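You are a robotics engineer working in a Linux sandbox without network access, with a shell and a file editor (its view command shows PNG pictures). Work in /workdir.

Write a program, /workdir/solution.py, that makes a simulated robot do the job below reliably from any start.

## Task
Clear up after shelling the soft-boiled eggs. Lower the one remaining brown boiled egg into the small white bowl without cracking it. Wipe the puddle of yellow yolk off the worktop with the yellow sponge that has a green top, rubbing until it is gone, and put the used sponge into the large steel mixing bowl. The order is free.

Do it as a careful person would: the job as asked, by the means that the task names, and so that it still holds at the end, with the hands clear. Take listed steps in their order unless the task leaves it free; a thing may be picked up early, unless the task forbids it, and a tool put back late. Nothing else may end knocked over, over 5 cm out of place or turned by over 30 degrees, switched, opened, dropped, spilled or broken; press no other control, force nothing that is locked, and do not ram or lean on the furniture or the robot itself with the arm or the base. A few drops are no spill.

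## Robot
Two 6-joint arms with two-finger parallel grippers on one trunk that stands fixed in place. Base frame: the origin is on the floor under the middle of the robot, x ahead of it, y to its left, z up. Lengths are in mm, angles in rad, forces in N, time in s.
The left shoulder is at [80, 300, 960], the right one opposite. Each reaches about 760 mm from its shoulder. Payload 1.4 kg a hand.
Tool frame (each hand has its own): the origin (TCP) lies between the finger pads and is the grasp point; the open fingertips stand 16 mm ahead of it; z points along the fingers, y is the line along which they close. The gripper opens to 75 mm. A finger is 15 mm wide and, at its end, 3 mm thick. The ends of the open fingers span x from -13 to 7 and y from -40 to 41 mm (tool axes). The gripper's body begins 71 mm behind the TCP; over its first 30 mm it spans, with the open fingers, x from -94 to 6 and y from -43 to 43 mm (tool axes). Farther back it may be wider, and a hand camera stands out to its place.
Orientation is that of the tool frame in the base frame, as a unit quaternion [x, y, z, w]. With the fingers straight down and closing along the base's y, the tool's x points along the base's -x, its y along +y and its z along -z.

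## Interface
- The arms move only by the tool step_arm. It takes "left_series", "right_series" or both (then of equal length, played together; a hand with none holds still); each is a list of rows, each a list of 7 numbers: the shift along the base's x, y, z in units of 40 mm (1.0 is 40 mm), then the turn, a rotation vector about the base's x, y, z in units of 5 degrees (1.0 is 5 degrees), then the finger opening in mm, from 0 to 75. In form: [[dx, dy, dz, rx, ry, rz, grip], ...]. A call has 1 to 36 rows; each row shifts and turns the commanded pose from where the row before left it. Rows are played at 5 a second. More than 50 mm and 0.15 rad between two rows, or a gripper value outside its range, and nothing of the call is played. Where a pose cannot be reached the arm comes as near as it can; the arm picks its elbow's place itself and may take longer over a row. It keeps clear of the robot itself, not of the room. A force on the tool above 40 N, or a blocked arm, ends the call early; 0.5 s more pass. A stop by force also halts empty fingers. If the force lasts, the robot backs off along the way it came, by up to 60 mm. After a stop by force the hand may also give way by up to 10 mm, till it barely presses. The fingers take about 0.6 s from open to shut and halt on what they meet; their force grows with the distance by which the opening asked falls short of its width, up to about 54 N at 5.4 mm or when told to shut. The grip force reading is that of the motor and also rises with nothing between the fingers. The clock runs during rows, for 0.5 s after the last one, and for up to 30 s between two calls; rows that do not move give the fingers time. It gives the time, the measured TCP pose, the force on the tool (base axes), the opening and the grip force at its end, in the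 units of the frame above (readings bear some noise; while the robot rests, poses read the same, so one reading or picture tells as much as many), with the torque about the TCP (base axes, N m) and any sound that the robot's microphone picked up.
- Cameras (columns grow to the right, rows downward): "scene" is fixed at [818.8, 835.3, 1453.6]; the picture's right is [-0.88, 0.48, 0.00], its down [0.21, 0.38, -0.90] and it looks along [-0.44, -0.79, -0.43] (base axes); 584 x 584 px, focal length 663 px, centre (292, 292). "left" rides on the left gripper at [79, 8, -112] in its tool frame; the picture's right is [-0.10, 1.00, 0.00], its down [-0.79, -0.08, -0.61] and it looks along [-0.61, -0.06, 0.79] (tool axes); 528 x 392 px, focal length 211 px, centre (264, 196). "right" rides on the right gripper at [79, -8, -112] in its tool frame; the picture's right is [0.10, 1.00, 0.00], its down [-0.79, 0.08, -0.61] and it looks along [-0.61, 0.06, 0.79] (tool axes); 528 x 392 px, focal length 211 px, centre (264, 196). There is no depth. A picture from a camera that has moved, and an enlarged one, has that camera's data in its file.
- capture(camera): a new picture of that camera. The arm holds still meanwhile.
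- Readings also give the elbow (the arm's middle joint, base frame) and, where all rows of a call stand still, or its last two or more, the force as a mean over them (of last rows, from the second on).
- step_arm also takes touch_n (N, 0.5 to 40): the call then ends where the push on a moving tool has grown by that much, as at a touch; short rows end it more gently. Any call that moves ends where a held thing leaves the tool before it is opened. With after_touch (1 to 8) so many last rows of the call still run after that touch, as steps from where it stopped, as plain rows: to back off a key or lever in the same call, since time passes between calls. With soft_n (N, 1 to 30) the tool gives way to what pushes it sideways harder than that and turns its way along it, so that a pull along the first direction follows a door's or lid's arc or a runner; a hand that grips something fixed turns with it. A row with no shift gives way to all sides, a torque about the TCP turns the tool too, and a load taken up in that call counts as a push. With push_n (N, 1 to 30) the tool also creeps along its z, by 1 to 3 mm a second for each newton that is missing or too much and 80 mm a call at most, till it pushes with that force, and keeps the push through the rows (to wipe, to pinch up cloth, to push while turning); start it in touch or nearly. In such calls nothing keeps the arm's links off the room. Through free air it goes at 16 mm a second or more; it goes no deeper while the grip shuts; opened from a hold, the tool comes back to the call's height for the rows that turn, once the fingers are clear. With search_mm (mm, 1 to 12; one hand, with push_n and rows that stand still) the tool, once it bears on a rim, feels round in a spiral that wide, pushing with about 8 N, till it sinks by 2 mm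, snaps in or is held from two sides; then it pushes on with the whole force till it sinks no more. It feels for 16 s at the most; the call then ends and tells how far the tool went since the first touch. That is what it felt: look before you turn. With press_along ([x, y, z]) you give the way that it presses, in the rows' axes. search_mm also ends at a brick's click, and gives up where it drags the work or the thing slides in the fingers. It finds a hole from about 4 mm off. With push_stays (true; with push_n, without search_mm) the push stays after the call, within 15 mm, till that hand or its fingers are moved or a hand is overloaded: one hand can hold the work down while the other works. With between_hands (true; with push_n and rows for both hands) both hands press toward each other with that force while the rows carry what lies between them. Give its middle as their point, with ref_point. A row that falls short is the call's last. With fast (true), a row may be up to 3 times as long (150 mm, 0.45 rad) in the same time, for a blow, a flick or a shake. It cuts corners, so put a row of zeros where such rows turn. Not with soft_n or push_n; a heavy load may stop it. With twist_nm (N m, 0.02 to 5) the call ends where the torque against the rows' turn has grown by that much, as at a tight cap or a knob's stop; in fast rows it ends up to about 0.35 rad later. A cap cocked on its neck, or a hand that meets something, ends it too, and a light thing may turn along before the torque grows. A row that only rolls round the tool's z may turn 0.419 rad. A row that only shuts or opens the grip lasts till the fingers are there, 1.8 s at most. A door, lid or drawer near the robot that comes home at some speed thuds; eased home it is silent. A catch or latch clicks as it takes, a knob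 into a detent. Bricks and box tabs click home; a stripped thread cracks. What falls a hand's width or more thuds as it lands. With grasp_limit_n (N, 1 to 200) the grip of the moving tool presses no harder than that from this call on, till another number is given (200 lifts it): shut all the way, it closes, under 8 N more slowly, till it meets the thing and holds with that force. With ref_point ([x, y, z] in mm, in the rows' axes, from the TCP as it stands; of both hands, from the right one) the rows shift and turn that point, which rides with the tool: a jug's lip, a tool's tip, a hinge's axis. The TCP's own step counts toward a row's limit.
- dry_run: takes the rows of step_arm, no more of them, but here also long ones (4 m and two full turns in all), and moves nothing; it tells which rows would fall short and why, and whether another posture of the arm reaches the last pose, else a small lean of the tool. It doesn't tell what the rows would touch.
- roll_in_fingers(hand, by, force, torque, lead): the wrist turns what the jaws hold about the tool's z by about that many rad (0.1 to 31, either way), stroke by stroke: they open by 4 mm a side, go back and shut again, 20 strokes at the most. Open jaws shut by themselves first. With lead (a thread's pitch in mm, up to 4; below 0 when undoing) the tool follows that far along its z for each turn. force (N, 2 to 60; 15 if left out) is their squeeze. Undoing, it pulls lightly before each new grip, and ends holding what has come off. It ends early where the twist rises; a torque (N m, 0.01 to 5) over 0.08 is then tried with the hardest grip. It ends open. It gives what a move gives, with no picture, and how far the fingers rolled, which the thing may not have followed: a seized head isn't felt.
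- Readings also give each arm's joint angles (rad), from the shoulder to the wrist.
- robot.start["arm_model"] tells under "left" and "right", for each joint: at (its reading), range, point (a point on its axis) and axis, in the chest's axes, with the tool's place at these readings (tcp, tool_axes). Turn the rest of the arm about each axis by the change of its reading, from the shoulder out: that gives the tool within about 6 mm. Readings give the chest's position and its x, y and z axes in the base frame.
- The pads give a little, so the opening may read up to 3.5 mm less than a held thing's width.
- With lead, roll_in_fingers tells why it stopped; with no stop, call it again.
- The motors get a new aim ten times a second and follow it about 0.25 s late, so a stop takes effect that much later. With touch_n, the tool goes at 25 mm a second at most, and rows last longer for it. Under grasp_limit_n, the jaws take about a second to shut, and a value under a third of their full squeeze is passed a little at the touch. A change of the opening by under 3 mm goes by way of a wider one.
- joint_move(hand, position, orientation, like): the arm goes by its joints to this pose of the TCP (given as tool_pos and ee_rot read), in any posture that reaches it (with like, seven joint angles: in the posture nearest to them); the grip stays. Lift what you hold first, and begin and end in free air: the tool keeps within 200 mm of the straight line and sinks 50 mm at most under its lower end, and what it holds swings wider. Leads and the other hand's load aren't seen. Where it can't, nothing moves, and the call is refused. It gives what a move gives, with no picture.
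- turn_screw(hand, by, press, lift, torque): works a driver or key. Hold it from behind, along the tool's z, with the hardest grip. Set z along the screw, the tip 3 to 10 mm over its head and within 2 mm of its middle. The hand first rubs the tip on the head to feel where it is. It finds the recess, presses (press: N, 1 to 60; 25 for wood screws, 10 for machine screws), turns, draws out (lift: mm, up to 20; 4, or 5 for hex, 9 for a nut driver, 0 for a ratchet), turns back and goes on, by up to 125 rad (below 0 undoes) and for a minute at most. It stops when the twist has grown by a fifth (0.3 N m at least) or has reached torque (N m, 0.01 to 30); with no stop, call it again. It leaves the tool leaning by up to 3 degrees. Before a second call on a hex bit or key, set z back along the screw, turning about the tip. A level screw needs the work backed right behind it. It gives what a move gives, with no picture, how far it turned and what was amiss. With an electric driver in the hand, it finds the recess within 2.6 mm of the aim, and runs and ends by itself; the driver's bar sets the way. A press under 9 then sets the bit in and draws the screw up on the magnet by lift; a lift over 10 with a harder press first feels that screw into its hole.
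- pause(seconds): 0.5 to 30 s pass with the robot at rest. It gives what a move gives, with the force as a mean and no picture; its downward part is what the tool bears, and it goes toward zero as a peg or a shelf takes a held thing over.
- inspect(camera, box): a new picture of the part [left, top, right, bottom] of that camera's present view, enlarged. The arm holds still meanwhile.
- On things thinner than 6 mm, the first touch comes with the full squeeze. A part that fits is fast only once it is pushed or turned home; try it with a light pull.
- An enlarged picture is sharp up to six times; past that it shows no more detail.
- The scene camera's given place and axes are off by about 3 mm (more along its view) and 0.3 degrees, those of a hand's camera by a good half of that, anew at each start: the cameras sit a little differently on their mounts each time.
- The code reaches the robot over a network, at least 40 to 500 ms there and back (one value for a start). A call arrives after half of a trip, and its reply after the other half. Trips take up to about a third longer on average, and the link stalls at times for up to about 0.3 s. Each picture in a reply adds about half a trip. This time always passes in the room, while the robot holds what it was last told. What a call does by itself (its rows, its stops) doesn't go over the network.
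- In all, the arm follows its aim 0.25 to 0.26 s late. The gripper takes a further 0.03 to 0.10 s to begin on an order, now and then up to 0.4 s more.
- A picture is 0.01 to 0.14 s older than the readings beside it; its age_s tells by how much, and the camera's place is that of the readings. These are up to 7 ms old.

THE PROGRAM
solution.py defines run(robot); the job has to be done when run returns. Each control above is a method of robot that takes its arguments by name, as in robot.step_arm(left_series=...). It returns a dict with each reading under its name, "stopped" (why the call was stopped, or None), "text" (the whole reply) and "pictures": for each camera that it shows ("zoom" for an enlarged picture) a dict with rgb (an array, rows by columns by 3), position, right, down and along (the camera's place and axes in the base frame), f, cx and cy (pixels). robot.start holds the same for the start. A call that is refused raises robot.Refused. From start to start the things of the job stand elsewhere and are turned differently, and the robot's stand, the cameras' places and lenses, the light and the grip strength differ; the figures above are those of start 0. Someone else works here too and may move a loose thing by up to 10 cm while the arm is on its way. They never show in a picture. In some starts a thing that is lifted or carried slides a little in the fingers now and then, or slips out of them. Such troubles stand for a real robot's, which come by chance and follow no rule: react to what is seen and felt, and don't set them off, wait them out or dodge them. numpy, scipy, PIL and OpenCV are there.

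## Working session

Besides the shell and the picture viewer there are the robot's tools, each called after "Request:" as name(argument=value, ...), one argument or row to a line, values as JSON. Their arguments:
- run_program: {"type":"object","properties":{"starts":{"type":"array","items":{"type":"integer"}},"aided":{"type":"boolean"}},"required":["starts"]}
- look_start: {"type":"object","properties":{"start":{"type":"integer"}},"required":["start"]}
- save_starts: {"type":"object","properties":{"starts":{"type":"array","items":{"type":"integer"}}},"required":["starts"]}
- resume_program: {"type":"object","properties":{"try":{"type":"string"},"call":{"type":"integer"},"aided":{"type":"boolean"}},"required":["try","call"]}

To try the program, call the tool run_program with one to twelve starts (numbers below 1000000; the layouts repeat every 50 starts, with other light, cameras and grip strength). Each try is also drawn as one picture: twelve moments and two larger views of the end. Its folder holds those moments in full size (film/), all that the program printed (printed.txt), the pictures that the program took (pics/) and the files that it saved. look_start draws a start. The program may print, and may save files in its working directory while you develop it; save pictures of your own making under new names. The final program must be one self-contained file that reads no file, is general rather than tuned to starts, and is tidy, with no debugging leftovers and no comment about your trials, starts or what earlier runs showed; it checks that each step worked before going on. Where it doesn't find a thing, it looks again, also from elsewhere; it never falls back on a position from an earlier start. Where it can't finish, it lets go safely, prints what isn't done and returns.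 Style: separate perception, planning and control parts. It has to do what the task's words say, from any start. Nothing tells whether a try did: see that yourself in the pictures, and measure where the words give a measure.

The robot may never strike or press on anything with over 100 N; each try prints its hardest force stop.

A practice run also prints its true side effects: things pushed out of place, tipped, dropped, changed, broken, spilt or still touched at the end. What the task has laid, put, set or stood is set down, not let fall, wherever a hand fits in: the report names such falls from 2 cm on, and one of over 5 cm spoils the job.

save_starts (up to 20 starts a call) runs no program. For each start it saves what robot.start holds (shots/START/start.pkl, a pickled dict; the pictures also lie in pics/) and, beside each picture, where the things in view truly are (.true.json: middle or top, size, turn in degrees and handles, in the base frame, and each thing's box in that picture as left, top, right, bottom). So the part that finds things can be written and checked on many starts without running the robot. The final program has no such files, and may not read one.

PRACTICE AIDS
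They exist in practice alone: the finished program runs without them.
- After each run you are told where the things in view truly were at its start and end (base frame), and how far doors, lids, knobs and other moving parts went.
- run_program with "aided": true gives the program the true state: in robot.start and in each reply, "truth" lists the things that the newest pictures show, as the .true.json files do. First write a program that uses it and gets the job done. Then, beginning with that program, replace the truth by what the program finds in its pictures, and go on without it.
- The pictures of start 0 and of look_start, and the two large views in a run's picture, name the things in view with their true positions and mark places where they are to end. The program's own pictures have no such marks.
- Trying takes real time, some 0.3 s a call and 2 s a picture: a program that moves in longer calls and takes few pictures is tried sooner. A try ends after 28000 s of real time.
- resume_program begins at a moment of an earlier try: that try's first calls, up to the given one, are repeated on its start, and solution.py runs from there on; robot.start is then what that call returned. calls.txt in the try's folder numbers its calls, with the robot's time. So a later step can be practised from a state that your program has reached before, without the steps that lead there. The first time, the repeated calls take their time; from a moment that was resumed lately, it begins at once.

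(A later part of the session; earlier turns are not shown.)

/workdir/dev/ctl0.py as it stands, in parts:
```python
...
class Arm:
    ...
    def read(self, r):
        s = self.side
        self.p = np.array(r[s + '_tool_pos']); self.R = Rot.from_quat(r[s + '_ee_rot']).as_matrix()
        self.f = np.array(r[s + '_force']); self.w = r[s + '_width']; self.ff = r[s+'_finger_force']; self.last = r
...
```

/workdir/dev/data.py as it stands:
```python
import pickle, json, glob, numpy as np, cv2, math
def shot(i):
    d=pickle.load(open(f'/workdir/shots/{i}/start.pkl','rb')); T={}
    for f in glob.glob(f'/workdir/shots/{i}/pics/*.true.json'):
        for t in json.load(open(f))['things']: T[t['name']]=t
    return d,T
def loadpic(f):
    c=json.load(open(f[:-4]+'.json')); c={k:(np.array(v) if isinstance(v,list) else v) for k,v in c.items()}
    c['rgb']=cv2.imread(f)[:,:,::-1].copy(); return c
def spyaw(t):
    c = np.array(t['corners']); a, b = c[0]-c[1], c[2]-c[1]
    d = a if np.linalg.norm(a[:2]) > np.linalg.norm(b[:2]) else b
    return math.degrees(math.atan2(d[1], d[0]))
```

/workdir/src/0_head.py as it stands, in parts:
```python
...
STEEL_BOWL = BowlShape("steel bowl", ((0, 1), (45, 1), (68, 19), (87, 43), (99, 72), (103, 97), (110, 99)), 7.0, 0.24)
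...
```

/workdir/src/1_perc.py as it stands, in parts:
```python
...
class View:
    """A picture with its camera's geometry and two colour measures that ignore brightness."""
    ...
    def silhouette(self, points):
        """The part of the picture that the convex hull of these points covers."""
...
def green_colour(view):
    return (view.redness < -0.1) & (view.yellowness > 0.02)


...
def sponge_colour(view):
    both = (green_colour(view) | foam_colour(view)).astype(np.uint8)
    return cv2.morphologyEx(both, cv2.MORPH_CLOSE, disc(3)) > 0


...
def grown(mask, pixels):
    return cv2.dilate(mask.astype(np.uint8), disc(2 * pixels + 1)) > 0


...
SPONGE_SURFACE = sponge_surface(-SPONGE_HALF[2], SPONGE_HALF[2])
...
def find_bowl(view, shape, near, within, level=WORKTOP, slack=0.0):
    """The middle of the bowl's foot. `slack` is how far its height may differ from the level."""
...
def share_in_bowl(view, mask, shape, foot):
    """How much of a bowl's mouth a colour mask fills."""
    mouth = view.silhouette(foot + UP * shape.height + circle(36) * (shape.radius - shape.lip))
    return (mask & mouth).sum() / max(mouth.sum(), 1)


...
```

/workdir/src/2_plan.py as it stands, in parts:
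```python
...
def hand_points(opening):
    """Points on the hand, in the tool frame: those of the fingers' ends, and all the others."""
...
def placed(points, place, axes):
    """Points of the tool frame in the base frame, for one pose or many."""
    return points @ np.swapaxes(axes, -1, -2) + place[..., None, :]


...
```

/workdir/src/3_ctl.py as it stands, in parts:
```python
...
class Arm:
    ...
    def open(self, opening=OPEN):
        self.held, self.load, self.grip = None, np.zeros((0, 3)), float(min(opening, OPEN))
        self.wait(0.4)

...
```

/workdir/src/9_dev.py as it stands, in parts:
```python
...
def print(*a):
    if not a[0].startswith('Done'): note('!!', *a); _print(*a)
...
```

```bash
cd /workdir && head -c 28000 src/3_ctl.py
```

```text
# ======================================================================================
# Control
# ======================================================================================

EGG_SQUEEZE, EGG_HOLD, SPONGE_SQUEEZE, PINCH, FULL_SQUEEZE = 7.0, 14.0, 9.0, 50.0, 200.0  # N
MOST_LAG, MOST_LAG_PULLING = 55.0, 135.0  # of the hand behind its aim; the latter is about 35 N
RUB_DEPTH = 18.0  # how far the aim lies under the rubbing hand; about 5 N
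BOWL_SHIFT = 42.0  # how far the white bowl may be slid, once, to get at the egg
SPLASH = 100.0  # how far round the puddle, and round each stroke of the sponge, yolk is looked for
LOOKOUTS = ((540, 220), (600, 420), (680, 120), (430, 60), (430, 380))  # for the left hand; mirrored for the right
ATTEMPTS, RUBBING_ROUNDS = 8, 12


class Setback(Exception):
    """A step did not work out; the part of the job that it belongs to is begun again."""


class Overload(Setback):
    """The hand met more force than it may exert."""


class Impasse(Exception):
    """Trying again would not help."""


def succeeds(step):
    try:
        step()
    except Setback as setback:
        print(f"Setback: {setback}")
        return False
    return True


class Arm:
    """Moves one arm and takes its pictures. All poses are corrected by the arm's calibration."""

    def __init__(self, robot, side):
        self.robot, self.side = robot, side
        joints = np.array(robot.start["arm_model"][side]["point"]) + robot.start["chest position"]
        self.model = ArmModel(np.array([*joints[0, :2], joints[1, 2]]))
        self.grip = OPEN
        self.squeeze = FULL_SQUEEZE
        self.most_lag = MOST_LAG
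        self.held = None  # the thing in the fingers, in the tool frame
        self.load = np.zeros((0, 3))  # its surface
        self.taken_at = None  # the pose in which it was gripped
        self.level = WORKTOP  # the worktop's height by this arm's readings
        self._take_readings(robot.start)
        self.aim = (self.place, self.read_axes)
        self.camera = self._view(robot.start["pictures"][side])  # in the tool frame
        self.camera.turn(self.pose[1].T, self.place)
        self.camera.origin -= self.place

    @property
    def pose(self):
        return self.place, self.model.true_axes(self.place, self.read_axes)

    @property
    def aimed_pose(self):
        return self.aim[0], self.model.true_axes(*self.aim)

    @property
    def lag(self):
        """How far the aim lies beyond the hand."""
        return self.aim[0] - self.place

    @property
    def body(self):
        """Points on the hand and its load, in the tool frame."""
        return np.vstack([*hand_points(max(self.grip, self.width)), self.load])[::3]

    def _take_readings(self, reply):
        self.place = np.array(reply[f"{self.side}_tool_pos"], float)
        self.read_axes = Rotation.from_quat(reply[f"{self.side}_ee_rot"]).as_matrix()
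        self.width = reply[f"{self.side}_width"]
        self.joints = list(reply[f"{self.side}_joint angles"])

    def _play(self, rows):
        for first in range(0, len(rows), 36):
            try:
                reply = self.robot.step_arm(**{f"{self.side}_series": rows[first:first + 36]},
                                            grasp_limit_n=self.squeeze)
            except self.robot.Refused as refusal:
                self.aim = (self.place, self.read_axes)
                raise Setback(f"a move was refused ({refusal})") from refusal
            self._take_readings(reply)
            trace(self, reply, len(rows))  #DEV
            strained = np.linalg.norm(self.lag) > self.most_lag
            if reply["stopped"] or strained:
                self.aim = (self.place, self.read_axes)
                reason = reply["stopped"] or "a force holds the hand back"
                raise (Overload if "force" in reason else Setback)(reason)
        if self.held is not None and self.width < 15:
            raise Setback("the fingers have lost what they held")

    def follow(self, poses, speed=150.0):
        """Aim along straight lines through these poses, at up to this speed in mm/s, and stop softly."""
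        steps = []
        for pose in poses:
            if np.linalg.norm(pose[0] - self.aim[0]) < 0.3 and angle_between(pose[1], self.aimed_pose[1]) < 0.3:
                continue
            places, axes = self.model.nearest(*straight(self.aimed_pose, pose, speed / 5, min(6.0, speed / 10)))
            for aim in zip(places, self.model.read_axes(places, axes)):
                shift, turn = aim[0] - self.aim[0], np.degrees(rotation_vector(aim[1] @ self.aim[1].T))
                strides = np.abs(self.model.inverse(*aim)[0] - self.model.inverse(*self.aim)[0]) / self.model.STRIDE
                parts = math.ceil(max(np.linalg.norm(shift) / 45, np.linalg.norm(turn) / 8, *strides, 1))
                steps += [np.concatenate([shift / 40, turn / 5]) / parts] * parts
                self.aim = aim
        if steps and speed > 35:
            steps[-1:] = [steps[-1] * share for share in (0.55, 0.3, 0.15)]
        self._play([[*map(float, step), self.grip] for step in steps])

    def reach(self, pose, speed=50.0):
        """Bring the hand itself, not just its aim, to a nearby pose."""
        self.follow([(pose[0] + self.lag.clip(-16, 16), pose[1])], speed)

    def settle(self, pose, sideways=1.5, otherwise=4.0):
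        """Correct what the soft joints leave over, most finely along the line of closing."""
        for _ in range(3):
            miss = pose[0] - self.place
            across = (miss @ pose[1][:, 1]) * pose[1][:, 1]
            if np.linalg.norm(miss - across) > otherwise:
                self.shift(across + 0.7 * (miss - across).clip(-12, 12), speed=30)
            elif np.linalg.norm(across) > sideways:
                self.shift(across, speed=30)
            else:
                return

    def shift(self, by, speed=80.0):
        self.follow([(self.aim[0] + by, self.aimed_pose[1])], speed)

    def touch_down(self, expected):
        """Sink slowly till the hand stays farther behind its aim than the joints' friction explains."""
        down = -UP - 0.25 * yawed(self.model.bearing(self.place))[:, 0]  # under a push the hand strays outward
        for _ in range(8):
            height = self.place[2]
            push = 20.0 if height > expected + 4 else 14.0
            self.shift(down * np.clip(push + self.lag[2], 2, 12), speed=15)
            if height - self.place[2] < 1.0 and self.lag[2] < 2 - push:
                return

    def held_back(self, way):
        """Whether the hand has followed a move along this way less than it does when free."""
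        return self.lag @ unit(way * (1, 1, 0)) > 10

    def pull(self, way):
        """Pull harder and harder till the load follows, but not beyond the robot's limit of force."""
        start = self.pose
        self.most_lag = MOST_LAG_PULLING
        try:
            self.shift(way * 80, speed=50)
            while self.held_back(way):
                self.shift(way * 12, speed=30)
        except Overload as overload:
            succeeds(lambda: self.follow([start], speed=50))
            raise Impasse("the load is stuck fast") from overload
        finally:
            self.most_lag = MOST_LAG

    def renew_aim(self):
        """Give the aim outright; after a stop or many steps, it is not known exactly where the robot has it."""
        self.aim = self.model.forward(np.clip(self.model.inverse(*self.aim)[0], self.model.LOW, self.model.HIGH))
        try:
            self._take_readings(self.robot.joint_move(
                hand=self.side, position=self.aim[0].tolist(), like=self.joints,
                orientation=Rotation.from_matrix(self.aim[1]).as_quat().tolist()))
        except self.robot.Refused as refusal:
            raise Setback(f"a move was refused ({refusal})") from refusal
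        note('renewed aim', self.lag)  #DEV

    def travel(self, worktop, pose, speed=150.0):
        end = (pose[0] + UP * 3, pose[1])
        self.follow(plan_route(self.model, worktop, self.aimed_pose, end, self.body, self.held is not None), speed)

    def wait(self, seconds):
        self._play([[0.0] * 6 + [self.grip]] * math.ceil(seconds * 5))

    def open(self, opening=OPEN):
        self.held, self.load, self.grip = None, np.zeros((0, 3)), float(min(opening, OPEN))
        self.wait(0.4)

    def close(self, squeeze):
        """Shut the fingers with a limited force, and wait till they have come to rest."""
        self.shift(-0.55 * self.lag)  # or the hand would creep toward its aim meanwhile
        self.grip, self.squeeze = 0.0, squeeze
        for _ in range(6):
            before = self.width
            try:
                self.wait(0.4)
            except Setback:
                continue
            if abs(before - self.width) < 1:
                return

    def hold(self, thing, surface, grip):
        """Note a thing on the worktop as gripped in this pose: the fingers have drawn it to their middle."""
        self.level = WORKTOP + 0.7 * np.clip(thing.centre[2] + surface[:, 2].min() - WORKTOP, -20, 20)
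        place, axes = self.taken_at = grip
        self.held = Thing((thing.centre - place) @ axes * (1, 0, 1), axes.T @ thing.axes)
        self.load = surface @ self.held.axes.T + self.held.centre

    def carried(self):
        """The held thing in the base frame."""
        place, axes = self.pose
        return Thing(place + axes @ self.held.centre, axes @ self.held.axes)

    def _view(self, picture, whole=True):
        view = View(picture)
        for points in (np.vstack(hand_points(self.width)), self.load):
            view.clear &= ~grown(view.silhouette(placed(points, self.place, self.read_axes)), 6)
        if whole and (view.origin[2] > WORKTOP + 110 or not self.model.sightings):
            self.model.calibrate(self.place, self.read_axes, *straight_edges(view))
        view.turn(self.pose[1] @ self.read_axes.T, self.place)
        return view

    def look(self, box=None):
        """A picture by the hand's camera, or the part of it in `box`, enlarged."""
        if box is None:
            view = self._view(self.robot.capture(camera=self.side)["pictures"][self.side])
        else:
            view = self._view(self.robot.inspect(camera=self.side, box=box)["pictures"]["zoom"], whole=False)
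        keep(self, view)  #DEV
        return view


class Job:
    """What both parts of the job need: finding things, coming near them and setting them down in a bowl."""

    name = bowl = colour = None  # the thing, the bowl that it belongs in, and its colour mask
    fragility = 0.0

    def __init__(self, robot, arm, worktop):
        self.robot, self.arm, self.worktop = robot, arm, worktop
        self.done = False

    def pick_up(self):
        raise NotImplementedError

    def release_opening(self):
        raise NotImplementedError

    def use(self):
        """Do what is to be done with the thing before it goes into the bowl."""

    def scene(self):
        return View(self.robot.capture(camera="scene")["pictures"]["scene"])

    def search_bowl(self, view):
        """The bowl, anywhere in front of this arm."""
        return find_bowl(view, self.bowl, near=self.arm.model.base + X * 480, within=300)

    def note_bowl(self, view):
        foot, known = self.search_bowl(view), self.worktop.bowls.get(self.bowl)
        if foot is not None and (known is None or flat_distance(foot, known) > 30):
            self.worktop.bowls[self.bowl] = foot
            compare(self.bowl.name, 'scene', foot)  #DEV

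    def look_round(self, first=None):
        """Pictures of the worktop by the hand's camera, from one place after another."""
        model = self.arm.model
        side = math.copysign(1, model.base[1])
        spots = [np.array([x, side * y, WORKTOP]) for x, y in LOOKOUTS]
        for spot in spots if first is None else [first] + spots:
            self.arm.travel(self.worktop, plan_look(model, spot, height=190, before=110))
            yield self.arm.look()

    def locate(self, name, finder):
        """Find a thing with the scene camera, or else with the hand's."""
        view = self.scene()
        self.note_bowl(view)
        found = finder(view)
        views = self.look_round()
        while found is None:
            view = next(views, None)
            if view is None:
                raise Setback(f"the {name} is nowhere to be seen")
            found = finder(view)
        compare(name, 'locate', found)  #DEV
        return found

    def park(self):
        base = self.arm.model.base
        heading = math.copysign(15, base[1])
        place = np.array([*base[:2], WORKTOP + 160]) + yawed(heading)[:, 0] * 225
        self.arm.travel(self.worktop, (place, tool_axes(heading, 15)), speed=190)

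    def get_ready(self):
        """Draw back from the worktop's edge, beside which the hand may hang, and rise over it."""
        self.arm.shift(-X * np.clip(self.arm.place[0] - 275, 0, 70), speed=150)
        self.park()

    def hover(self, finder, plan, gaps, sideways):
        """Come nearer in stages, looking anew at each, till the open fingers are in line just over the thing."""
        arm, name, stage = self.arm, self.name, 0
        goal = plan()
        for _ in range(len(gaps) + 9):
            pose = backed_off(goal, gaps[stage])
            if stage == 0:
                arm.travel(self.worktop, arm.model.nearest(*pose))
                self.note_bowl(self.scene())
            else:
                arm.reach(pose, speed=70)
            seen = finder(arm.look(), arm.level)
            if seen is None:
                raise Setback(f"the {name} is no longer in view")
            compare(name, f'stage {stage}', seen)  #DEV
            moved = flat_distance(seen.centre, getattr(self.worktop, name).centre)
            setattr(self.worktop, name, seen)
            before, goal = goal, plan()
            turned = angle_between(before[1], goal[1])
            if moved > (40 if stage == 0 else 14) or turned > (30 if stage == 0 else 14):
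                stage = 0
            elif stage < len(gaps) - 1:
                stage += 1
            elif abs((goal[0] - arm.place) @ goal[1][:, 1]) < sideways:
                return goal
            else:
                sideways += 0.5
        raise Setback(f"the {name} does not keep still")

    def sight_bowl(self):
        """Find the bowl from close by. Gives the picture, and how far the bowl was from its last known place."""
        arm, shape, bowls = self.arm, self.bowl, self.worktop.bowls
        for _ in range(4):
            arm.travel(self.worktop, plan_bowl_look(arm.model, self.worktop, shape, arm.camera, arm.body), speed=120)
            view = arm.look()
            foot = find_bowl(view, shape, bowls[shape], 140, arm.level, slack=15)
            compare(shape.name, 'hand', foot)  #DEV
            if foot is None:
                bowls[shape] = self.locate(shape.name, self.search_bowl)
                continue
            moved, bowls[shape] = flat_distance(foot, bowls[shape]), foot
            if moved < 40:
                return view, moved
        raise Setback(f"the {shape.name} could not be made out")

    def go_over_bowl(self, opening):
        """Bring the held thing over the bowl. Gives that pose and the one in which to let go."""
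        arm, shape, bowls = self.arm, self.bowl, self.worktop.bowls
        for again in range(4):
            _, moved = self.sight_bowl()
            over, inside, cost = plan_set_down(arm.model, self.worktop, shape, arm.load, opening, self.fragility)
            if cost > 120:
                raise Setback(f"the {shape.name} is out of reach")
            arm.follow([over], speed=90)
            foot = find_bowl(arm.look(), shape, bowls[shape], 110, arm.level, slack=15)
            compare(shape.name, 'over', foot)  #DEV
            if foot is not None and flat_distance(foot, bowls[shape]) < 18:
                return over, (inside[0] + 0.3 * (foot - bowls[shape]), inside[1])
            if again and moved < 8 and foot is None:  # too little of the rim shows from here
                return over, inside
        raise Setback(f"the {shape.name} does not keep still")

    def set_down(self, over, pose, opening):
        """Lower the held thing till it rests, let go, and draw the hand back."""
        arm, (place, axes) = self.arm, pose
        way_out = unit(over[0] - place)
        arm.reach((place + way_out * 45, axes), speed=60)
        arm.reach((place + way_out * 13, axes), speed=40)
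        arm.settle((place + way_out * 13, axes), sideways=2.0, otherwise=6.0)
        arm.reach(pose, speed=18)
        arm.touch_down(place[2])
        note('down at', arm.place - place)  #DEV
        if np.linalg.norm(arm.place - place) > 25:
            raise Setback("the load did not come to rest where it should")
        arm.shift(-0.3 * arm.lag)
        setattr(self.worktop, self.name, arm.carried())
        arm.open(opening)
        arm.follow([(place + way_out * 40, axes), (over[0] + UP * 8, over[1])], speed=60)

    def put_into_bowl(self):
        opening = self.release_opening()
        self.set_down(*self.go_over_bowl(opening), opening)

    def put_back(self):
        """Set the held thing down where it was taken from."""
        over = self.arm.model.nearest(*backed_off(self.arm.taken_at, 70))
        self.arm.travel(self.worktop, over, speed=100)
        self.set_down(over, self.arm.taken_at, self.release_opening())

    def lies_in_bowl(self):
        """Whether the thing's colour is to be seen in the bowl."""
        view, _ = self.sight_bowl()
        share = share_in_bowl(view, self.colour(view), self.bowl, self.worktop.bowls[self.bowl])
        note('share in', self.bowl.name, share)  #DEV
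        return share > 0.015

    def recover(self):
        """After a setback: keep what is still held, else open; and rise clear."""
        arm = self.arm
        if arm.held is not None:
            arm.close(arm.squeeze)
        if arm.held is None or arm.width < 15:
            arm.open()
        arm.follow([(np.array([*arm.place[:2], max(arm.place[2], WORKTOP + 135)]), arm.pose[1])], speed=80)
        arm.renew_aim()

    def attempt(self):
        if self.bowl not in self.worktop.bowls:  # no way is safe while its place is unknown
            self.worktop.bowls[self.bowl] = self.locate(self.bowl.name, self.search_bowl)
        if self.arm.held is None:
            if self.arm.taken_at is not None and self.lies_in_bowl():
                return
            self.pick_up()
        self.use()
        self.put_into_bowl()
        if not self.lies_in_bowl():
            raise Setback(f"the {self.name} is not to be seen in the {self.bowl.name}")

    def carry_out(self):
        try:
            for _ in range(ATTEMPTS):
                self.done = succeeds(self.attempt)
                if self.done:
                    break
                succeeds(self.recover)
        except Impasse as impasse:
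            print(f"Giving up: {impasse}")
            succeeds(self.recover)
        if self.arm.held is not None and not succeeds(self.put_back):
            succeeds(self.recover)
            succeeds(self.put_back)
        succeeds(self.park)


class EggJob(Job):
    """Lowers the egg into the white bowl."""

    name, bowl, colour, fragility = "egg", WHITE_BOWL, staticmethod(egg_colour), 0.5

    def __init__(self, robot, arm, worktop):
        super().__init__(robot, arm, worktop)
        self.bowl_shifted = False

    def release_opening(self):
        return self.arm.width + 9

    def plan_grasp(self):
        worktop = self.worktop
        goal, cost = plan_egg_grasp(self.arm.model, worktop, self.arm.pose[1])
        if cost > 16 and not self.bowl_shifted and flat_distance(worktop.egg.centre, worktop.bowls[self.bowl]) < 135:
            self.make_room()
            raise Setback("the bowl stood too near the egg")
        if cost > 45:
            raise Setback("the egg lies where the fingers cannot get round it")
        return goal

    def make_room(self):
        """Slide the bowl a little away from the egg, with the shut fingers pressed on its bottom."""
        arm, worktop = self.arm, self.worktop
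        self.sight_bowl()
        away = unit((worktop.bowls[self.bowl] - worktop.egg.centre) * (1, 1, 0))
        over, inside, _ = plan_set_down(arm.model, worktop, self.bowl, hand_points(0)[0], 0, self.fragility)
        arm.open(0)
        arm.follow([over], speed=90)
        arm.reach(inside, speed=40)
        arm.touch_down(inside[0][2])
        self.bowl_shifted = True
        arm.shift(away * BOWL_SHIFT, speed=25)
        arm.shift(-arm.lag * (0.7, 0.7, 0))
        arm.shift(over[0] - inside[0], speed=60)
        arm.open()
        self.sight_bowl()

    def pick_up(self):
        arm, worktop = self.arm, self.worktop
        worktop.egg = self.locate("egg", find_egg)
        goal = self.hover(find_egg, self.plan_grasp, gaps=(125, 48), sideways=4.0)
        arm.reach(backed_off(goal, 2), speed=45)
        for slack in (6, 8, 11):
            self.straddle()
            arm.close(EGG_SQUEEZE)
            if not 36 < arm.width < 62:
                raise Setback("the fingers did not close on the egg")
            miss = self.egg_off_grip()
            note('egg held', miss + EGG_IN_TOOL)  #DEV
            if np.abs(miss).max() < slack:
                break
            arm.open()
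        else:
            raise Setback("the fingers get no sure hold of the egg")
        arm.hold(worktop.egg, EGG_SURFACE[::5], arm.pose)
        arm.squeeze = EGG_HOLD
        worktop.egg = None
        arm.follow([backed_off(arm.aimed_pose, 45)], speed=50)

    def egg_off_grip(self):
        """How far the egg lies from its place between the fingers, in the tool's axes."""
        arm = self.arm
        egg = find_egg(arm.look(), arm.level)
        compare('egg', 'between', egg)  #DEV
        if egg is None or flat_distance(egg.centre, arm.place) > 25:
            raise Setback("the egg is not between the fingers")
        self.worktop.egg = egg
        return (egg.centre - arm.place) @ arm.pose[1] - EGG_IN_TOOL

    def straddle(self):
        for allowance in (2.5, 3.0, 3.5, 4.0, 4.5):
            miss = self.egg_off_grip()
            note('egg in tool', miss + EGG_IN_TOOL)  #DEV
            if np.all(np.abs(miss) < (allowance, 5, allowance)):
                return
            self.arm.shift(0.8 * self.arm.pose[1] @ miss, speed=20)
        raise Setback("the fingers do not come to rest round the egg")


class SpongeJob(Job):
    """Wipes up the yolk and puts the sponge into the steel bowl. The helper's hand watches the wiping."""

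    name, bowl, colour, fragility = "sponge", STEEL_BOWL, staticmethod(green_colour), 0.15

    def __init__(self, robot, arm, worktop, helper):
        super().__init__(robot, arm, worktop)
        self.helper = helper
        self.mismatch = None  # between the places at which the two hands see the same spot
        self.strokes = []  # where the sponge has been landed
        self.grips = 0  # each further one is deeper and firmer
        self.rounds_left = RUBBING_ROUNDS
        self.wiped = False

    def use(self):
        if self.rounds_left and not self.wiped:
            try:
                self.wipe()
            finally:
                succeeds(self.helper.park)

    def release_opening(self):
        return OPEN - 1

    def find_yolk(self):
        worktop = self.worktop
        guess = find_puddle(self.scene(), sponge=worktop.sponge)
        for view in self.look_round(worktop.sponge.centre if guess is None else guess):
            worktop.yolk = find_puddle(view, sponge=find_sponge(view))
            note('yolk', guess, worktop.yolk)  #DEV
            if worktop.yolk is not None:
                return
        raise Setback("the yolk is nowhere to be seen")

    def plan_grasp(self):
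        return plan_sponge_grasp(self.arm.model, self.worktop, self.worktop.sponge, deeper=min(3 * self.grips, 6))

    def sight_sponge(self):
        arm, worktop = self.arm, self.worktop
        for _ in range(4):
            arm.travel(worktop, plan_look(arm.model, worktop.sponge.centre, height=125, before=55))
            seen = find_sponge(arm.look(), arm.level)
            if seen is None:
                break
            compare('sponge', 'sight', seen)  #DEV
            moved, worktop.sponge = flat_distance(seen.centre, worktop.sponge.centre), seen
            if moved < 40:
                return
        raise Setback("the sponge is no longer in view")

    def nudge(self):
        """Press the fingertips on the sponge, and slide and turn it. Gives whether it went along."""
        arm, sponge = self.arm, self.worktop.sponge
        opening, axes, shift, turn = plan_nudge(arm.model, self.worktop)
        arm.open(opening)
        touch = pressing_pose(sponge.centre, axes)
        arm.travel(self.worktop, arm.model.nearest(touch[0] + UP * 55, axes))
        arm.reach((touch[0] + UP * 18, axes))
        lag = np.minimum(arm.lag, 3) - UP * 15
        arm.follow([(touch[0] + lag, axes)], speed=35)
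        shift = shift + unit(shift) * 10
        poses = [pressing_pose(sponge.centre + lag + share * shift, yawed(share * turn) @ axes)
                 for share in np.linspace(0.25, 1, 4)]
        arm.follow(poses, speed=40)
        arm.shift(-arm.lag * (0.7, 0.7, 0))
        arm.shift(UP * 65)
        arm.open()
        meant = self.worktop.sponge = Thing(sponge.centre + shift, yawed(turn) @ sponge.axes)
        self.sight_sponge()
        return self.worktop.sponge.apart(meant) < self.worktop.sponge.apart(sponge)

    def pinch(self):
        """Push the open fingers round a corner of the sponge, low down so that they do not ride on it."""
        arm, known = self.arm, self.worktop.sponge
        place, axes = self.hover(lambda view, _: find_caught_sponge(view, known),
                                 lambda: plan_pinch(arm.model, self.worktop)[0], gaps=(75, 45), sideways=2.0)
        ahead = unit(axes[:, 2] * (1, 1, 0))
        before = (place - ahead * 16 - UP * 8, axes)
        arm.reach(before, speed=45)
        arm.settle(before, sideways=3.0)
        arm.shift(ahead * 22, speed=25)
        return arm.pose

    def pull_free(self, grip):
        """Squeeze the sponge hard, pull it out from under what has caught it, and lay it down nearer."""
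        arm, worktop, sponge = self.arm, self.worktop, self.worktop.sponge
        place, axes = plan_lay_down(arm.model, worktop, grip)
        arm.close(PINCH)
        arm.squeeze = FULL_SQUEEZE
        arm.pull(plan_pull(arm.model, worktop, grip))
        worktop.sponge = None
        over = arm.model.nearest(place + UP * 60, axes)
        arm.travel(worktop, over, speed=100)
        arm.reach((place + UP * 8, axes))
        arm.open()
        arm.follow([over], speed=60)
        turn = axes @ grip[1].T
        worktop.sponge = Thing(place + turn @ (sponge.centre - grip[0]), turn @ sponge.axes)
        self.sight_sponge()

    def topple(self):
        arm = self.arm
        start, end, cost = plan_topple(arm.model, self.worktop)
        if cost > 60:
            raise Impasse("the sponge stands on its side where the hand cannot push it over")
        arm.open(0)
        arm.travel(self.worktop, arm.model.nearest(start[0] + UP * 55, start[1]))
        arm.reach(start)
        arm.settle(start, sideways=6.0, otherwise=6.0)
        arm.reach(end, speed=60)
        arm.shift(UP * 70)
        arm.open()
        self.sight_sponge()

    def make_grippable(self):
        """Lay the sponge flat and shift it, as far as needed. Gives how awkward the grip may still be."""
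        self.sight_sponge()
        for bearable in (4, 6, 8, 10, 12, 14):
            note('sponge grasp cost', self.plan_grasp()[1])  #DEV
            if abs(self.worktop.sponge.axes[2, 2]) < 0.5:
                self.topple()
            elif self.plan_grasp()[1] <= bearable:
                return bear
```

```bash
cd /workdir && tail -c +27400 src/3_ctl.py; cat src/9_dev.py; cat summ.py
```

```text
  arm.settle(start, sideways=6.0, otherwise=6.0)
        arm.reach(end, speed=60)
        arm.shift(UP * 70)
        arm.open()
        self.sight_sponge()

    def make_grippable(self):
        """Lay the sponge flat and shift it, as far as needed. Gives how awkward the grip may still be."""
        self.sight_sponge()
        for bearable in (4, 6, 8, 10, 12, 14):
            note('sponge grasp cost', self.plan_grasp()[1])  #DEV
            if abs(self.worktop.sponge.axes[2, 2]) < 0.5:
                self.topple()
            elif self.plan_grasp()[1] <= bearable:
                return bearable
            elif not self.nudge() and plan_pinch(self.arm.model, self.worktop)[1] < 20:
                self.pull_free(self.pinch())
        raise Setback("the sponge lies where the fingers cannot get round it")

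    def pick_up(self):
        arm, worktop = self.arm, self.worktop
        worktop.sponge = self.locate("sponge", find_sponge)
        if worktop.yolk is None:
            self.find_yolk()
        bearable = self.make_grippable() + 6

        def plan():
            goal, cost = self.plan_grasp()
            if cost > bearable or abs(worktop.sponge.axes[2, 2]) < 0.5:
                raise Setback("the sponge now lies awkwardly")
            return goal

        goal = self.hover(find_sponge, plan, gaps=(85, 45), sideways=1.5)
        arm.reach(goal, speed=45)
        for deeper in (0, 5, 9):
            arm.settle((goal[0] - UP * deeper, goal[1]), sideways=3.0)
            arm.close(SPONGE_SQUEEZE)
            if arm.width > 34:
                break
            arm.open()  # only its upper edge was pinched
        if not 34 < arm.width < 60:
            raise Setback("the fingers did not close on the sponge")
        grip, way = arm.pose, plan_pull(arm.model, worktop, arm.pose)
        arm.squeeze += min(2 * self.grips, 6)
        arm.shift(way * 55, speed=50)
        if arm.held_back(way):
            self.pull_free(grip)
            raise Setback("the sponge was caught, and has to be gripped anew")
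        arm.hold(Thing(worktop.sponge.centre, yawed(worktop.sponge.yaw)), SPONGE_SURFACE, grip)
        self.grips += 1
        worktop.sponge = None

    def flat_pose(self, spot, height):
        """The pose that holds the sponge flat, this high over a spot of the worktop."""
        arm = self.arm
        forward = math.copysign(1, arm.held.axes[2, 0])
        axes = yawed(arm.model.bearing(self.worktop.yolk) + 90 * (1 - forward)) @ arm.held.axes.T
        return np.array([*spot[:2], arm.level + SPONGE_HALF[2] + height]) - axes @ arm.held.centre, axes

    @property
    def soiled(self):
        """The places round which yolk may lie."""
        return np.array([self.worktop.yolk, *self.strokes]) * (1, 1, 0) + UP * WORKTOP

    def look_at_yolk(self):
        """An enlarged picture, by the helper's camera, of where yolk may lie."""
        watcher = self.helper.arm
        return watcher.look(watcher.look().box_round(np.vstack(self.soiled[:, None] + circle(24) * (SPLASH + 25))))

    def watch_yolk(self):
        """Point the helper's camera at the yolk."""
        watcher, yolk = self.helper.arm, self.worktop.yolk
        watcher.travel(self.worktop, plan_look(watcher.model, yolk, height=215, before=230))
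        if self.mismatch is None:
            puddle = find_puddle(self.look_at_yolk(), sponge=self.arm.carried())
            same = puddle is not None and flat_distance(puddle, yolk) < 70
            self.mismatch = puddle - yolk if same else np.zeros(3)
            note('mismatch', puddle, self.mismatch)  #DEV

    def yolk_left(self):
        """The spots that still bear yolk."""
        view, margin = self.look_at_yolk(), 8 + np.linalg.norm(self.mismatch) / 2
        covered = covered_by(view, self.arm.carried(), margin)
        if self.worktop.egg is not None:
            covered |= covered_by(view, self.worktop.egg, margin + 15, EGG_SURFACE)
        for shape, foot in self.worktop.bowls.items():
            covered |= covered_by_bowl(view, shape, foot)
        spots, seen = find_smears(view, self.soiled + self.mismatch, SPLASH, covered)
        note('smears', len(spots), 'seen', seen)  #DEV
        if seen < 0.75:
            raise Setback("the place of the yolk is hidden")
        return spots - self.mismatch

    def stand_by(self):
        """Hold the sponge out of the helper's view of the yolk: beside it or, for lack of room, higher up."""
        arm, worktop = self.arm, self.worktop
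        beside = np.array([worktop.yolk[0], self.soiled[:, 1].min() - SPLASH - 40, WORKTOP])
        poses = [self.flat_pose(beside + Y * nearer, 45 + 0.7 * nearer) for nearer in range(0, 161, 32)]
        places, axes = map(np.array, zip(*poses))
        cost = arm.model.strain(places, axes) + crowding(worktop.gap(placed(arm.body, places, axes)), 45)
        arm.travel(worktop, poses[(cost + 0.2 * np.arange(len(poses))).argmin()], speed=120)
        arm.renew_aim()

    def rub(self, spots):
        """Rub to and fro on the yolk, at one place after another."""
        arm = self.arm
        along = yawed(arm.model.bearing(self.worktop.yolk))[:, 0]
        strokes = plan_strokes(self.worktop, spots, along, count=6 if len(spots) > 60 else 4)
        self.strokes += strokes
        arm.travel(self.worktop, self.flat_pose(strokes[0], 40), speed=120)
        place, axes = self.flat_pose(strokes[0], -3)
        arm.reach((place, axes), speed=40)
        arm.touch_down(place[2])
        height = arm.place[2]
        for index, stroke in enumerate(strokes):
            place = np.array([*self.flat_pose(stroke, 0)[0][:2], height - RUB_DEPTH])
            if index:
                arm.follow([(place + UP * (RUB_DEPTH + 28), axes), (place, axes)], speed=70)
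            ends = [place + along * way for way in (22, -26, 30, -30, 30, -12)]
            arm.follow([(end, axes) for end in (*ends, place + UP * RUB_DEPTH, place + UP * (RUB_DEPTH + 32))])

    def wipe(self):
        self.stand_by()
        self.watch_yolk()
        while True:
            spots = self.yolk_left()
            self.wiped = len(spots) < 5
            if self.wiped or not self.rounds_left:
                return
            self.rounds_left -= 1
            self.rub(spots)
            self.stand_by()


def run(robot):
    robot = Recorder(robot)  #DEV
    worktop = Worktop()
    egg_job = EggJob(robot, Arm(robot, "left"), worktop)
    sponge_job = SpongeJob(robot, Arm(robot, "right"), worktop, helper=egg_job)
    jobs = (egg_job, sponge_job)
    view = View(robot.start["pictures"]["scene"])
    worktop.egg, worktop.sponge = find_egg(view), find_sponge(view)
    for job in jobs:
        job.note_bowl(view)
        succeeds(job.get_ready)
    for job in jobs:
        job.carry_out()
    for done, step in ((egg_job.done, "lowering the egg into the white bowl"),
                       (sponge_job.wiped, "wiping up the yolk"),
                       (sponge_job.done, "putting the sponge into the steel bowl")):
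        print(f"{'Done' if done else 'NOT done'}: {step}")
    note('RESULT', egg_job.done, sponge_job.wiped, sponge_job.done)  #DEV
    finale(robot, worktop)  #DEV


# ---- development only
import pickle, sys
np.set_printoptions(precision=1, suppress=True, linewidth=200)
TRUTH, KEPT, LOGF = {}, [], []
NAMES = {'egg': 'boiled egg', 'white bowl': 'cereal bowl', 'steel bowl': 'steel mixing bowl', 'sponge': 'sponge'}
_print = print
def note(*a):
    if not LOGF: LOGF.append(open('log.txt', 'w'))
    _print(*[f'{x:.2f}' if isinstance(x, float) else x for x in a], file=LOGF[0], flush=True)
    if a[0] == 'RESULT': _print(*a)
def print(*a):
    if not a[0].startswith('Done'): note('!!', *a); _print(*a)
class Recorder:
    def __init__(self, robot):
        self.r, self.start, self.Refused = robot, robot.start, robot.Refused
        self.eat(robot.start)
    def eat(self, reply):
        for t in reply.pop('truth', []):
            old = TRUTH.get(t['name'])
            TRUTH[t['name']] = t
            if old and 'bowl' in t['name'] and np.linalg.norm(np.subtract(old['centre'], t['centre'])) > 1.5: note('MOVED', t['name'], old['centre'], t['centre'])
        return reply
    def __getattr__(self, n):
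        return lambda **k: self.eat(getattr(self.r, n)(**k))
def tyaw(t):
    if 'corners' not in t: return t['yaw']
    c = np.array(t['corners']); a, b = c[0]-c[1], c[2]-c[1]
    d = a if np.linalg.norm(a[:2]) > np.linalg.norm(b[:2]) else b
    return wrap(math.degrees(math.atan2(d[1], d[0])), 180)
def trace(arm, r, n):
    t = TRUTH.get('boiled egg' if arm.side == 'left' else 'sponge')
    extra = {k: v for k, v in r.items() if isinstance(v, str) and k not in ('text', 'stopped')}
    p, A = arm.pose
    tt = f"| {np.array(t['centre']).astype(int)} y{tyaw(t):.0f} {t.get('top_z','')} tool {np.round((t['centre'] - p) @ A).astype(int)}" if t else ''
    f = sys._getframe(2); names = []
    while f and len(names) < 3: names.append(f.f_code.co_name); f = f.f_back
    note(f"{r['clock']:.0f} {arm.side[0]} {'<'.join(x for x in names if x != 'follow')} {n}", p, f"h{math.degrees(math.atan2(-A[0,1],A[1,1])):.0f} t{math.degrees(math.acos(-A[2,2])):.0f}", 'lag', np.round(arm.lag).astype(int), f"F{np.linalg.norm(r[arm.side+'_force']):.0f} w{arm.width} {r[arm.side+'_finger_force']}", tt, extra or '')
def compare(name, tag, found):
    t = TRUTH.get(NAMES[name])
    if found is None: return note('  see', name, tag, None)
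    if isinstance(found, Thing):
        note('  see', name, tag, found.centre, round(found.yaw), *(('err', found.centre - t['centre'], round(wrap(found.yaw - tyaw(t), 180))) if t else ()))
    else:
        note('  see', name, tag, found, *(('err', (found - t['centre'])[:2]) if t else ()))
def keep(arm, view):
    f = sys._getframe(2)
    KEPT.append(dict(rgb=view.rgb, position=view.origin, right=view.axes[0], down=view.axes[1], along=view.axes[2], f=view.focal, cx=view.middle[0]+.5, cy=view.middle[1]+.5,
                     side=arm.side, pose=arm.pose, read=arm.read_axes, level=arm.level, width=arm.width, held=arm.held and (arm.held.centre, arm.held.axes), truth=dict(TRUTH), tag=f.f_code.co_name))
    pickle.dump(KEPT[-1], open(f'view{len(KEPT)-1:02d}.pkl', 'wb'))
    note('  view', len(KEPT) - 1, f.f_code.co_name, 'offsets', np.degrees(arm.model.offsets))
def finale(robot, worktop):
    if worktop.yolk is not None:
        u, v = np.clip(View(robot.start['pictures']['scene']).project(worktop.yolk), 90, 584 - 90)
        robot.inspect(camera='scene', box=[int(u - 90), int(v - 90), int(u + 90), int(v + 90)])
import sys,re,glob,os
for d in sorted(glob.glob(f'runs/{sys.argv[1]}_*'),key=lambda d:int(d.split('start')[1])):
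    if len(sys.argv)>2 and d.split('start')[1] not in sys.argv[2:]: continue
    L=open(d+'/log.txt').read().split('\n'); sq=lambda s:re.sub(r'\[ ','[',re.sub(r' +',' ',s))
    print('==',d,'smears',[int(l.split()[1]) for l in L if l.startswith('smears')],[l for l in L if l.startswith('RESULT')])
    out=[]
    for l in L:
        if l.startswith(('egg held','down at','MOVED','!!','nudge','SLID')): out.append(sq(l)[:110])
        if l.startswith('set down'): w=l.split(); out.append(f'plan t{w[3][:-3]} a{w[5][:-3]} gap{w[10][:-1]}')
        if l.startswith('mismatch'): out.append('mis'+sq(l[l.rindex('['):]))
        if 'heard' in l: out.append(l.split()[0]+l[l.index('{'):])
    print('  ',' | '.join(out))
```

```bash
cd /workdir && cat dev/load.py dev/ed.py vm.py mp.py; ls runs | tail -30; du -sh runs; df -h . | tail -1
```

```text
import sys,pickle,json,glob
sys.path.insert(0,'/workdir/dev')
def note(*a): pass
exec(''.join(open(f'/workdir/src/{n}').read() for n in ('0_head.py','1_perc.py','2_plan.py')))
np.set_printoptions(precision=1,suppress=True,linewidth=200)
from data import *
def model_of(st,side):
    j=np.array(st["arm_model"][side]["point"])+st["chest position"]
    return ArmModel(np.array([*j[0,:2],j[1,2]]))
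def sub(f, a, b):
    f='/workdir/src/'+f; s=open(f).read(); assert s.count(a)==1,(f,s.count(a),a); open(f,'w').write(s.replace(a,b))
def between(f, a, b, new):
    f='/workdir/src/'+f; s=open(f).read(); assert s.count(a)==1,(f,s.count(a),a); i=s.index(a); j=s.index(b,i+1) if b else len(s); open(f,'w').write(s[:i]+new+s[j:])
H,PE,PL,C,DV='0_head.py','1_perc.py','2_plan.py','3_ctl.py','9_dev.py'
import sys,cv2,pickle,numpy as np
# vm.py OUT ncols width run:idx,idx ...
out=sys.argv[1]; n=int(sys.argv[2]); W=int(sys.argv[3]); ims=[]
import glob
for a in sys.argv[4:]:
    r,ids=a.split(':'); r=r.split('_'); d=f'runs/{r[0]}_start{r[1]}'
    for i in ids.split(','):
        v=pickle.load(open(f'{d}/view{int(i):02d}.pkl','rb')); im=v['rgb'][...,::-1].copy()
        im=cv2.resize(im,(W,int(im.shape[0]*W/im.shape[1])),interpolation=cv2.INTER_AREA)
        cv2.putText(im,f"{r[0]}_{r[1]} {i} {v['tag']}",(3,14),0,0.45,(0,0,255),1); ims.append(im)
rows=[]
for i in range(0,len(ims),n):
    r=ims[i:i+n]; H=max(a.shape[0] for a in r)
    r=[np.pad(a,((0,H-a.shape[0]),(0,0),(0,0))) for a in r]
    while len(r)<n: r.append(r[0]*0)
    rows.append(np.hstack(r))
cv2.imwrite(out,np.vstack(rows))
import sys,cv2,numpy as np
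out=sys.argv[1]; n=int(sys.argv[2]); W=int(sys.argv[3]); ims=[]
for f in sys.argv[4:]:
    im=cv2.imread(f); im=cv2.resize(im,(W,int(im.shape[0]*W/im.shape[1])),interpolation=cv2.INTER_AREA)
    cv2.putText(im,f.replace('runs/','').replace('/pics','')[-30:],(3,14),0,0.45,(0,0,255),1); ims.append(im)
rows=[]
for i in range(0,len(ims),n):
    r=ims[i:i+n]; H=max(a.shape[0] for a in r)
    r=[np.pad(a,((0,H-a.shape[0]),(0,0),(0,0))) for a in r]
    while len(r)<n: r.append(r[0]*0)
    rows.append(np.hstack(r))
cv2.imwrite(out,np.vstack(rows))
027_start39
028_start39
029_start13
029_start24
029_start27
029_start31
029_start35
029_start36
029_start37
029_start38
029_start39
029_start74
030_start124
030_start174
030_start224
030_start24
030_start274
030_start324
030_start374
030_start74
031_start124
031_start224
031_start24
031_start274
031_start324
032_start28
032_start32
032_start36
033_start28
033_start37
2.9G	runs
/dev/vda        252G  4.4G   77G   6% /
```

```bash
cd /workdir && cat > dev/shr.py <<'EOF'
exec(open('/workdir/dev/load.py').read())
res=[]
for d in sorted(glob.glob('/workdir/runs/02[3-9]_*')+glob.glob('/workdir/runs/033_*')):
    for f in sorted(glob.glob(d+'/view*.pkl')):
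        v=pickle.load(open(f,'rb'))
        if v['tag']!='sight_bowl' or v['side']!='right': continue
        t=v['truth'].get('steel mixing bowl'); s=v['truth'].get('sponge')
        view=View(v)
        load=np.zeros((0,3)) if v['held'] is None else SPONGE_SURFACE@v['held'][1].T+v['held'][0]
        for points in (np.vstack(hand_points(v['width'])), load):
            view.clear &= ~grown(view.silhouette(placed(points,*v['pose'])),6)
        foot=find_bowl(view,STEEL_BOWL,np.array(t['centre']),60,v['level'],slack=15)
        if foot is None: print(f,'nobowl'); continue
        m=view.clear if v['held'] is None else ~grown(~view.clear,25)
        print(f[14:], 'held' if v['held'] else 'FREE', '%.3f %.3f'%(share_in_bowl(view,green_colour(view)&m,STEEL_BOWL,foot),share_in_bowl(view,sponge_colour(view)&m,STEEL_BOWL,foot)))
EOF
timeout 550 python3 dev/shr.py > /tmp/shr.txt; grep FREE /tmp/shr.txt | awk '{print $3"/"$4}' | tr '\n' ' '; echo; grep held /tmp/shr.txt | sort -k4 -r | head -8; grep -c held /tmp/shr.txt; grep nobowl /tmp/shr.txt
```

```text
0.174/0.231 0.170/0.206 0.175/0.201 0.172/0.186 0.165/0.208 0.175/0.208 0.203/0.214 0.169/0.217 0.170/0.214 0.169/0.210 0.165/0.212 0.180/0.205 0.177/0.190 0.170/0.225 0.169/0.197 0.179/0.197 0.000/0.209 0.000/0.198 0.000/0.202 0.000/0.217 0.000/0.212 0.000/0.203 0.000/0.207 0.000/0.206 0.000/0.200 0.000/0.213 0.000/0.201 
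033_start37/view16.pkl held 0.000 0.000
033_start28/view33.pkl held 0.000 0.000
029_start74/view40.pkl held 0.000 0.000
029_start38/view24.pkl held 0.000 0.000
029_start37/view22.pkl held 0.000 0.000
029_start36/view26.pkl held 0.000 0.000
029_start35/view21.pkl held 0.000 0.000
029_start31/view25.pkl held 0.000 0.000
18
```

```bash
cd /workdir && python3 mp.py m.png 5 320 $(for d in runs/029_*; do ls $d/pics/*zoom.png | tail -1; done) && python3 vm.py m2.png 3 528 033_28:5,6,7,8,16,17
```

```text
(no output)
```

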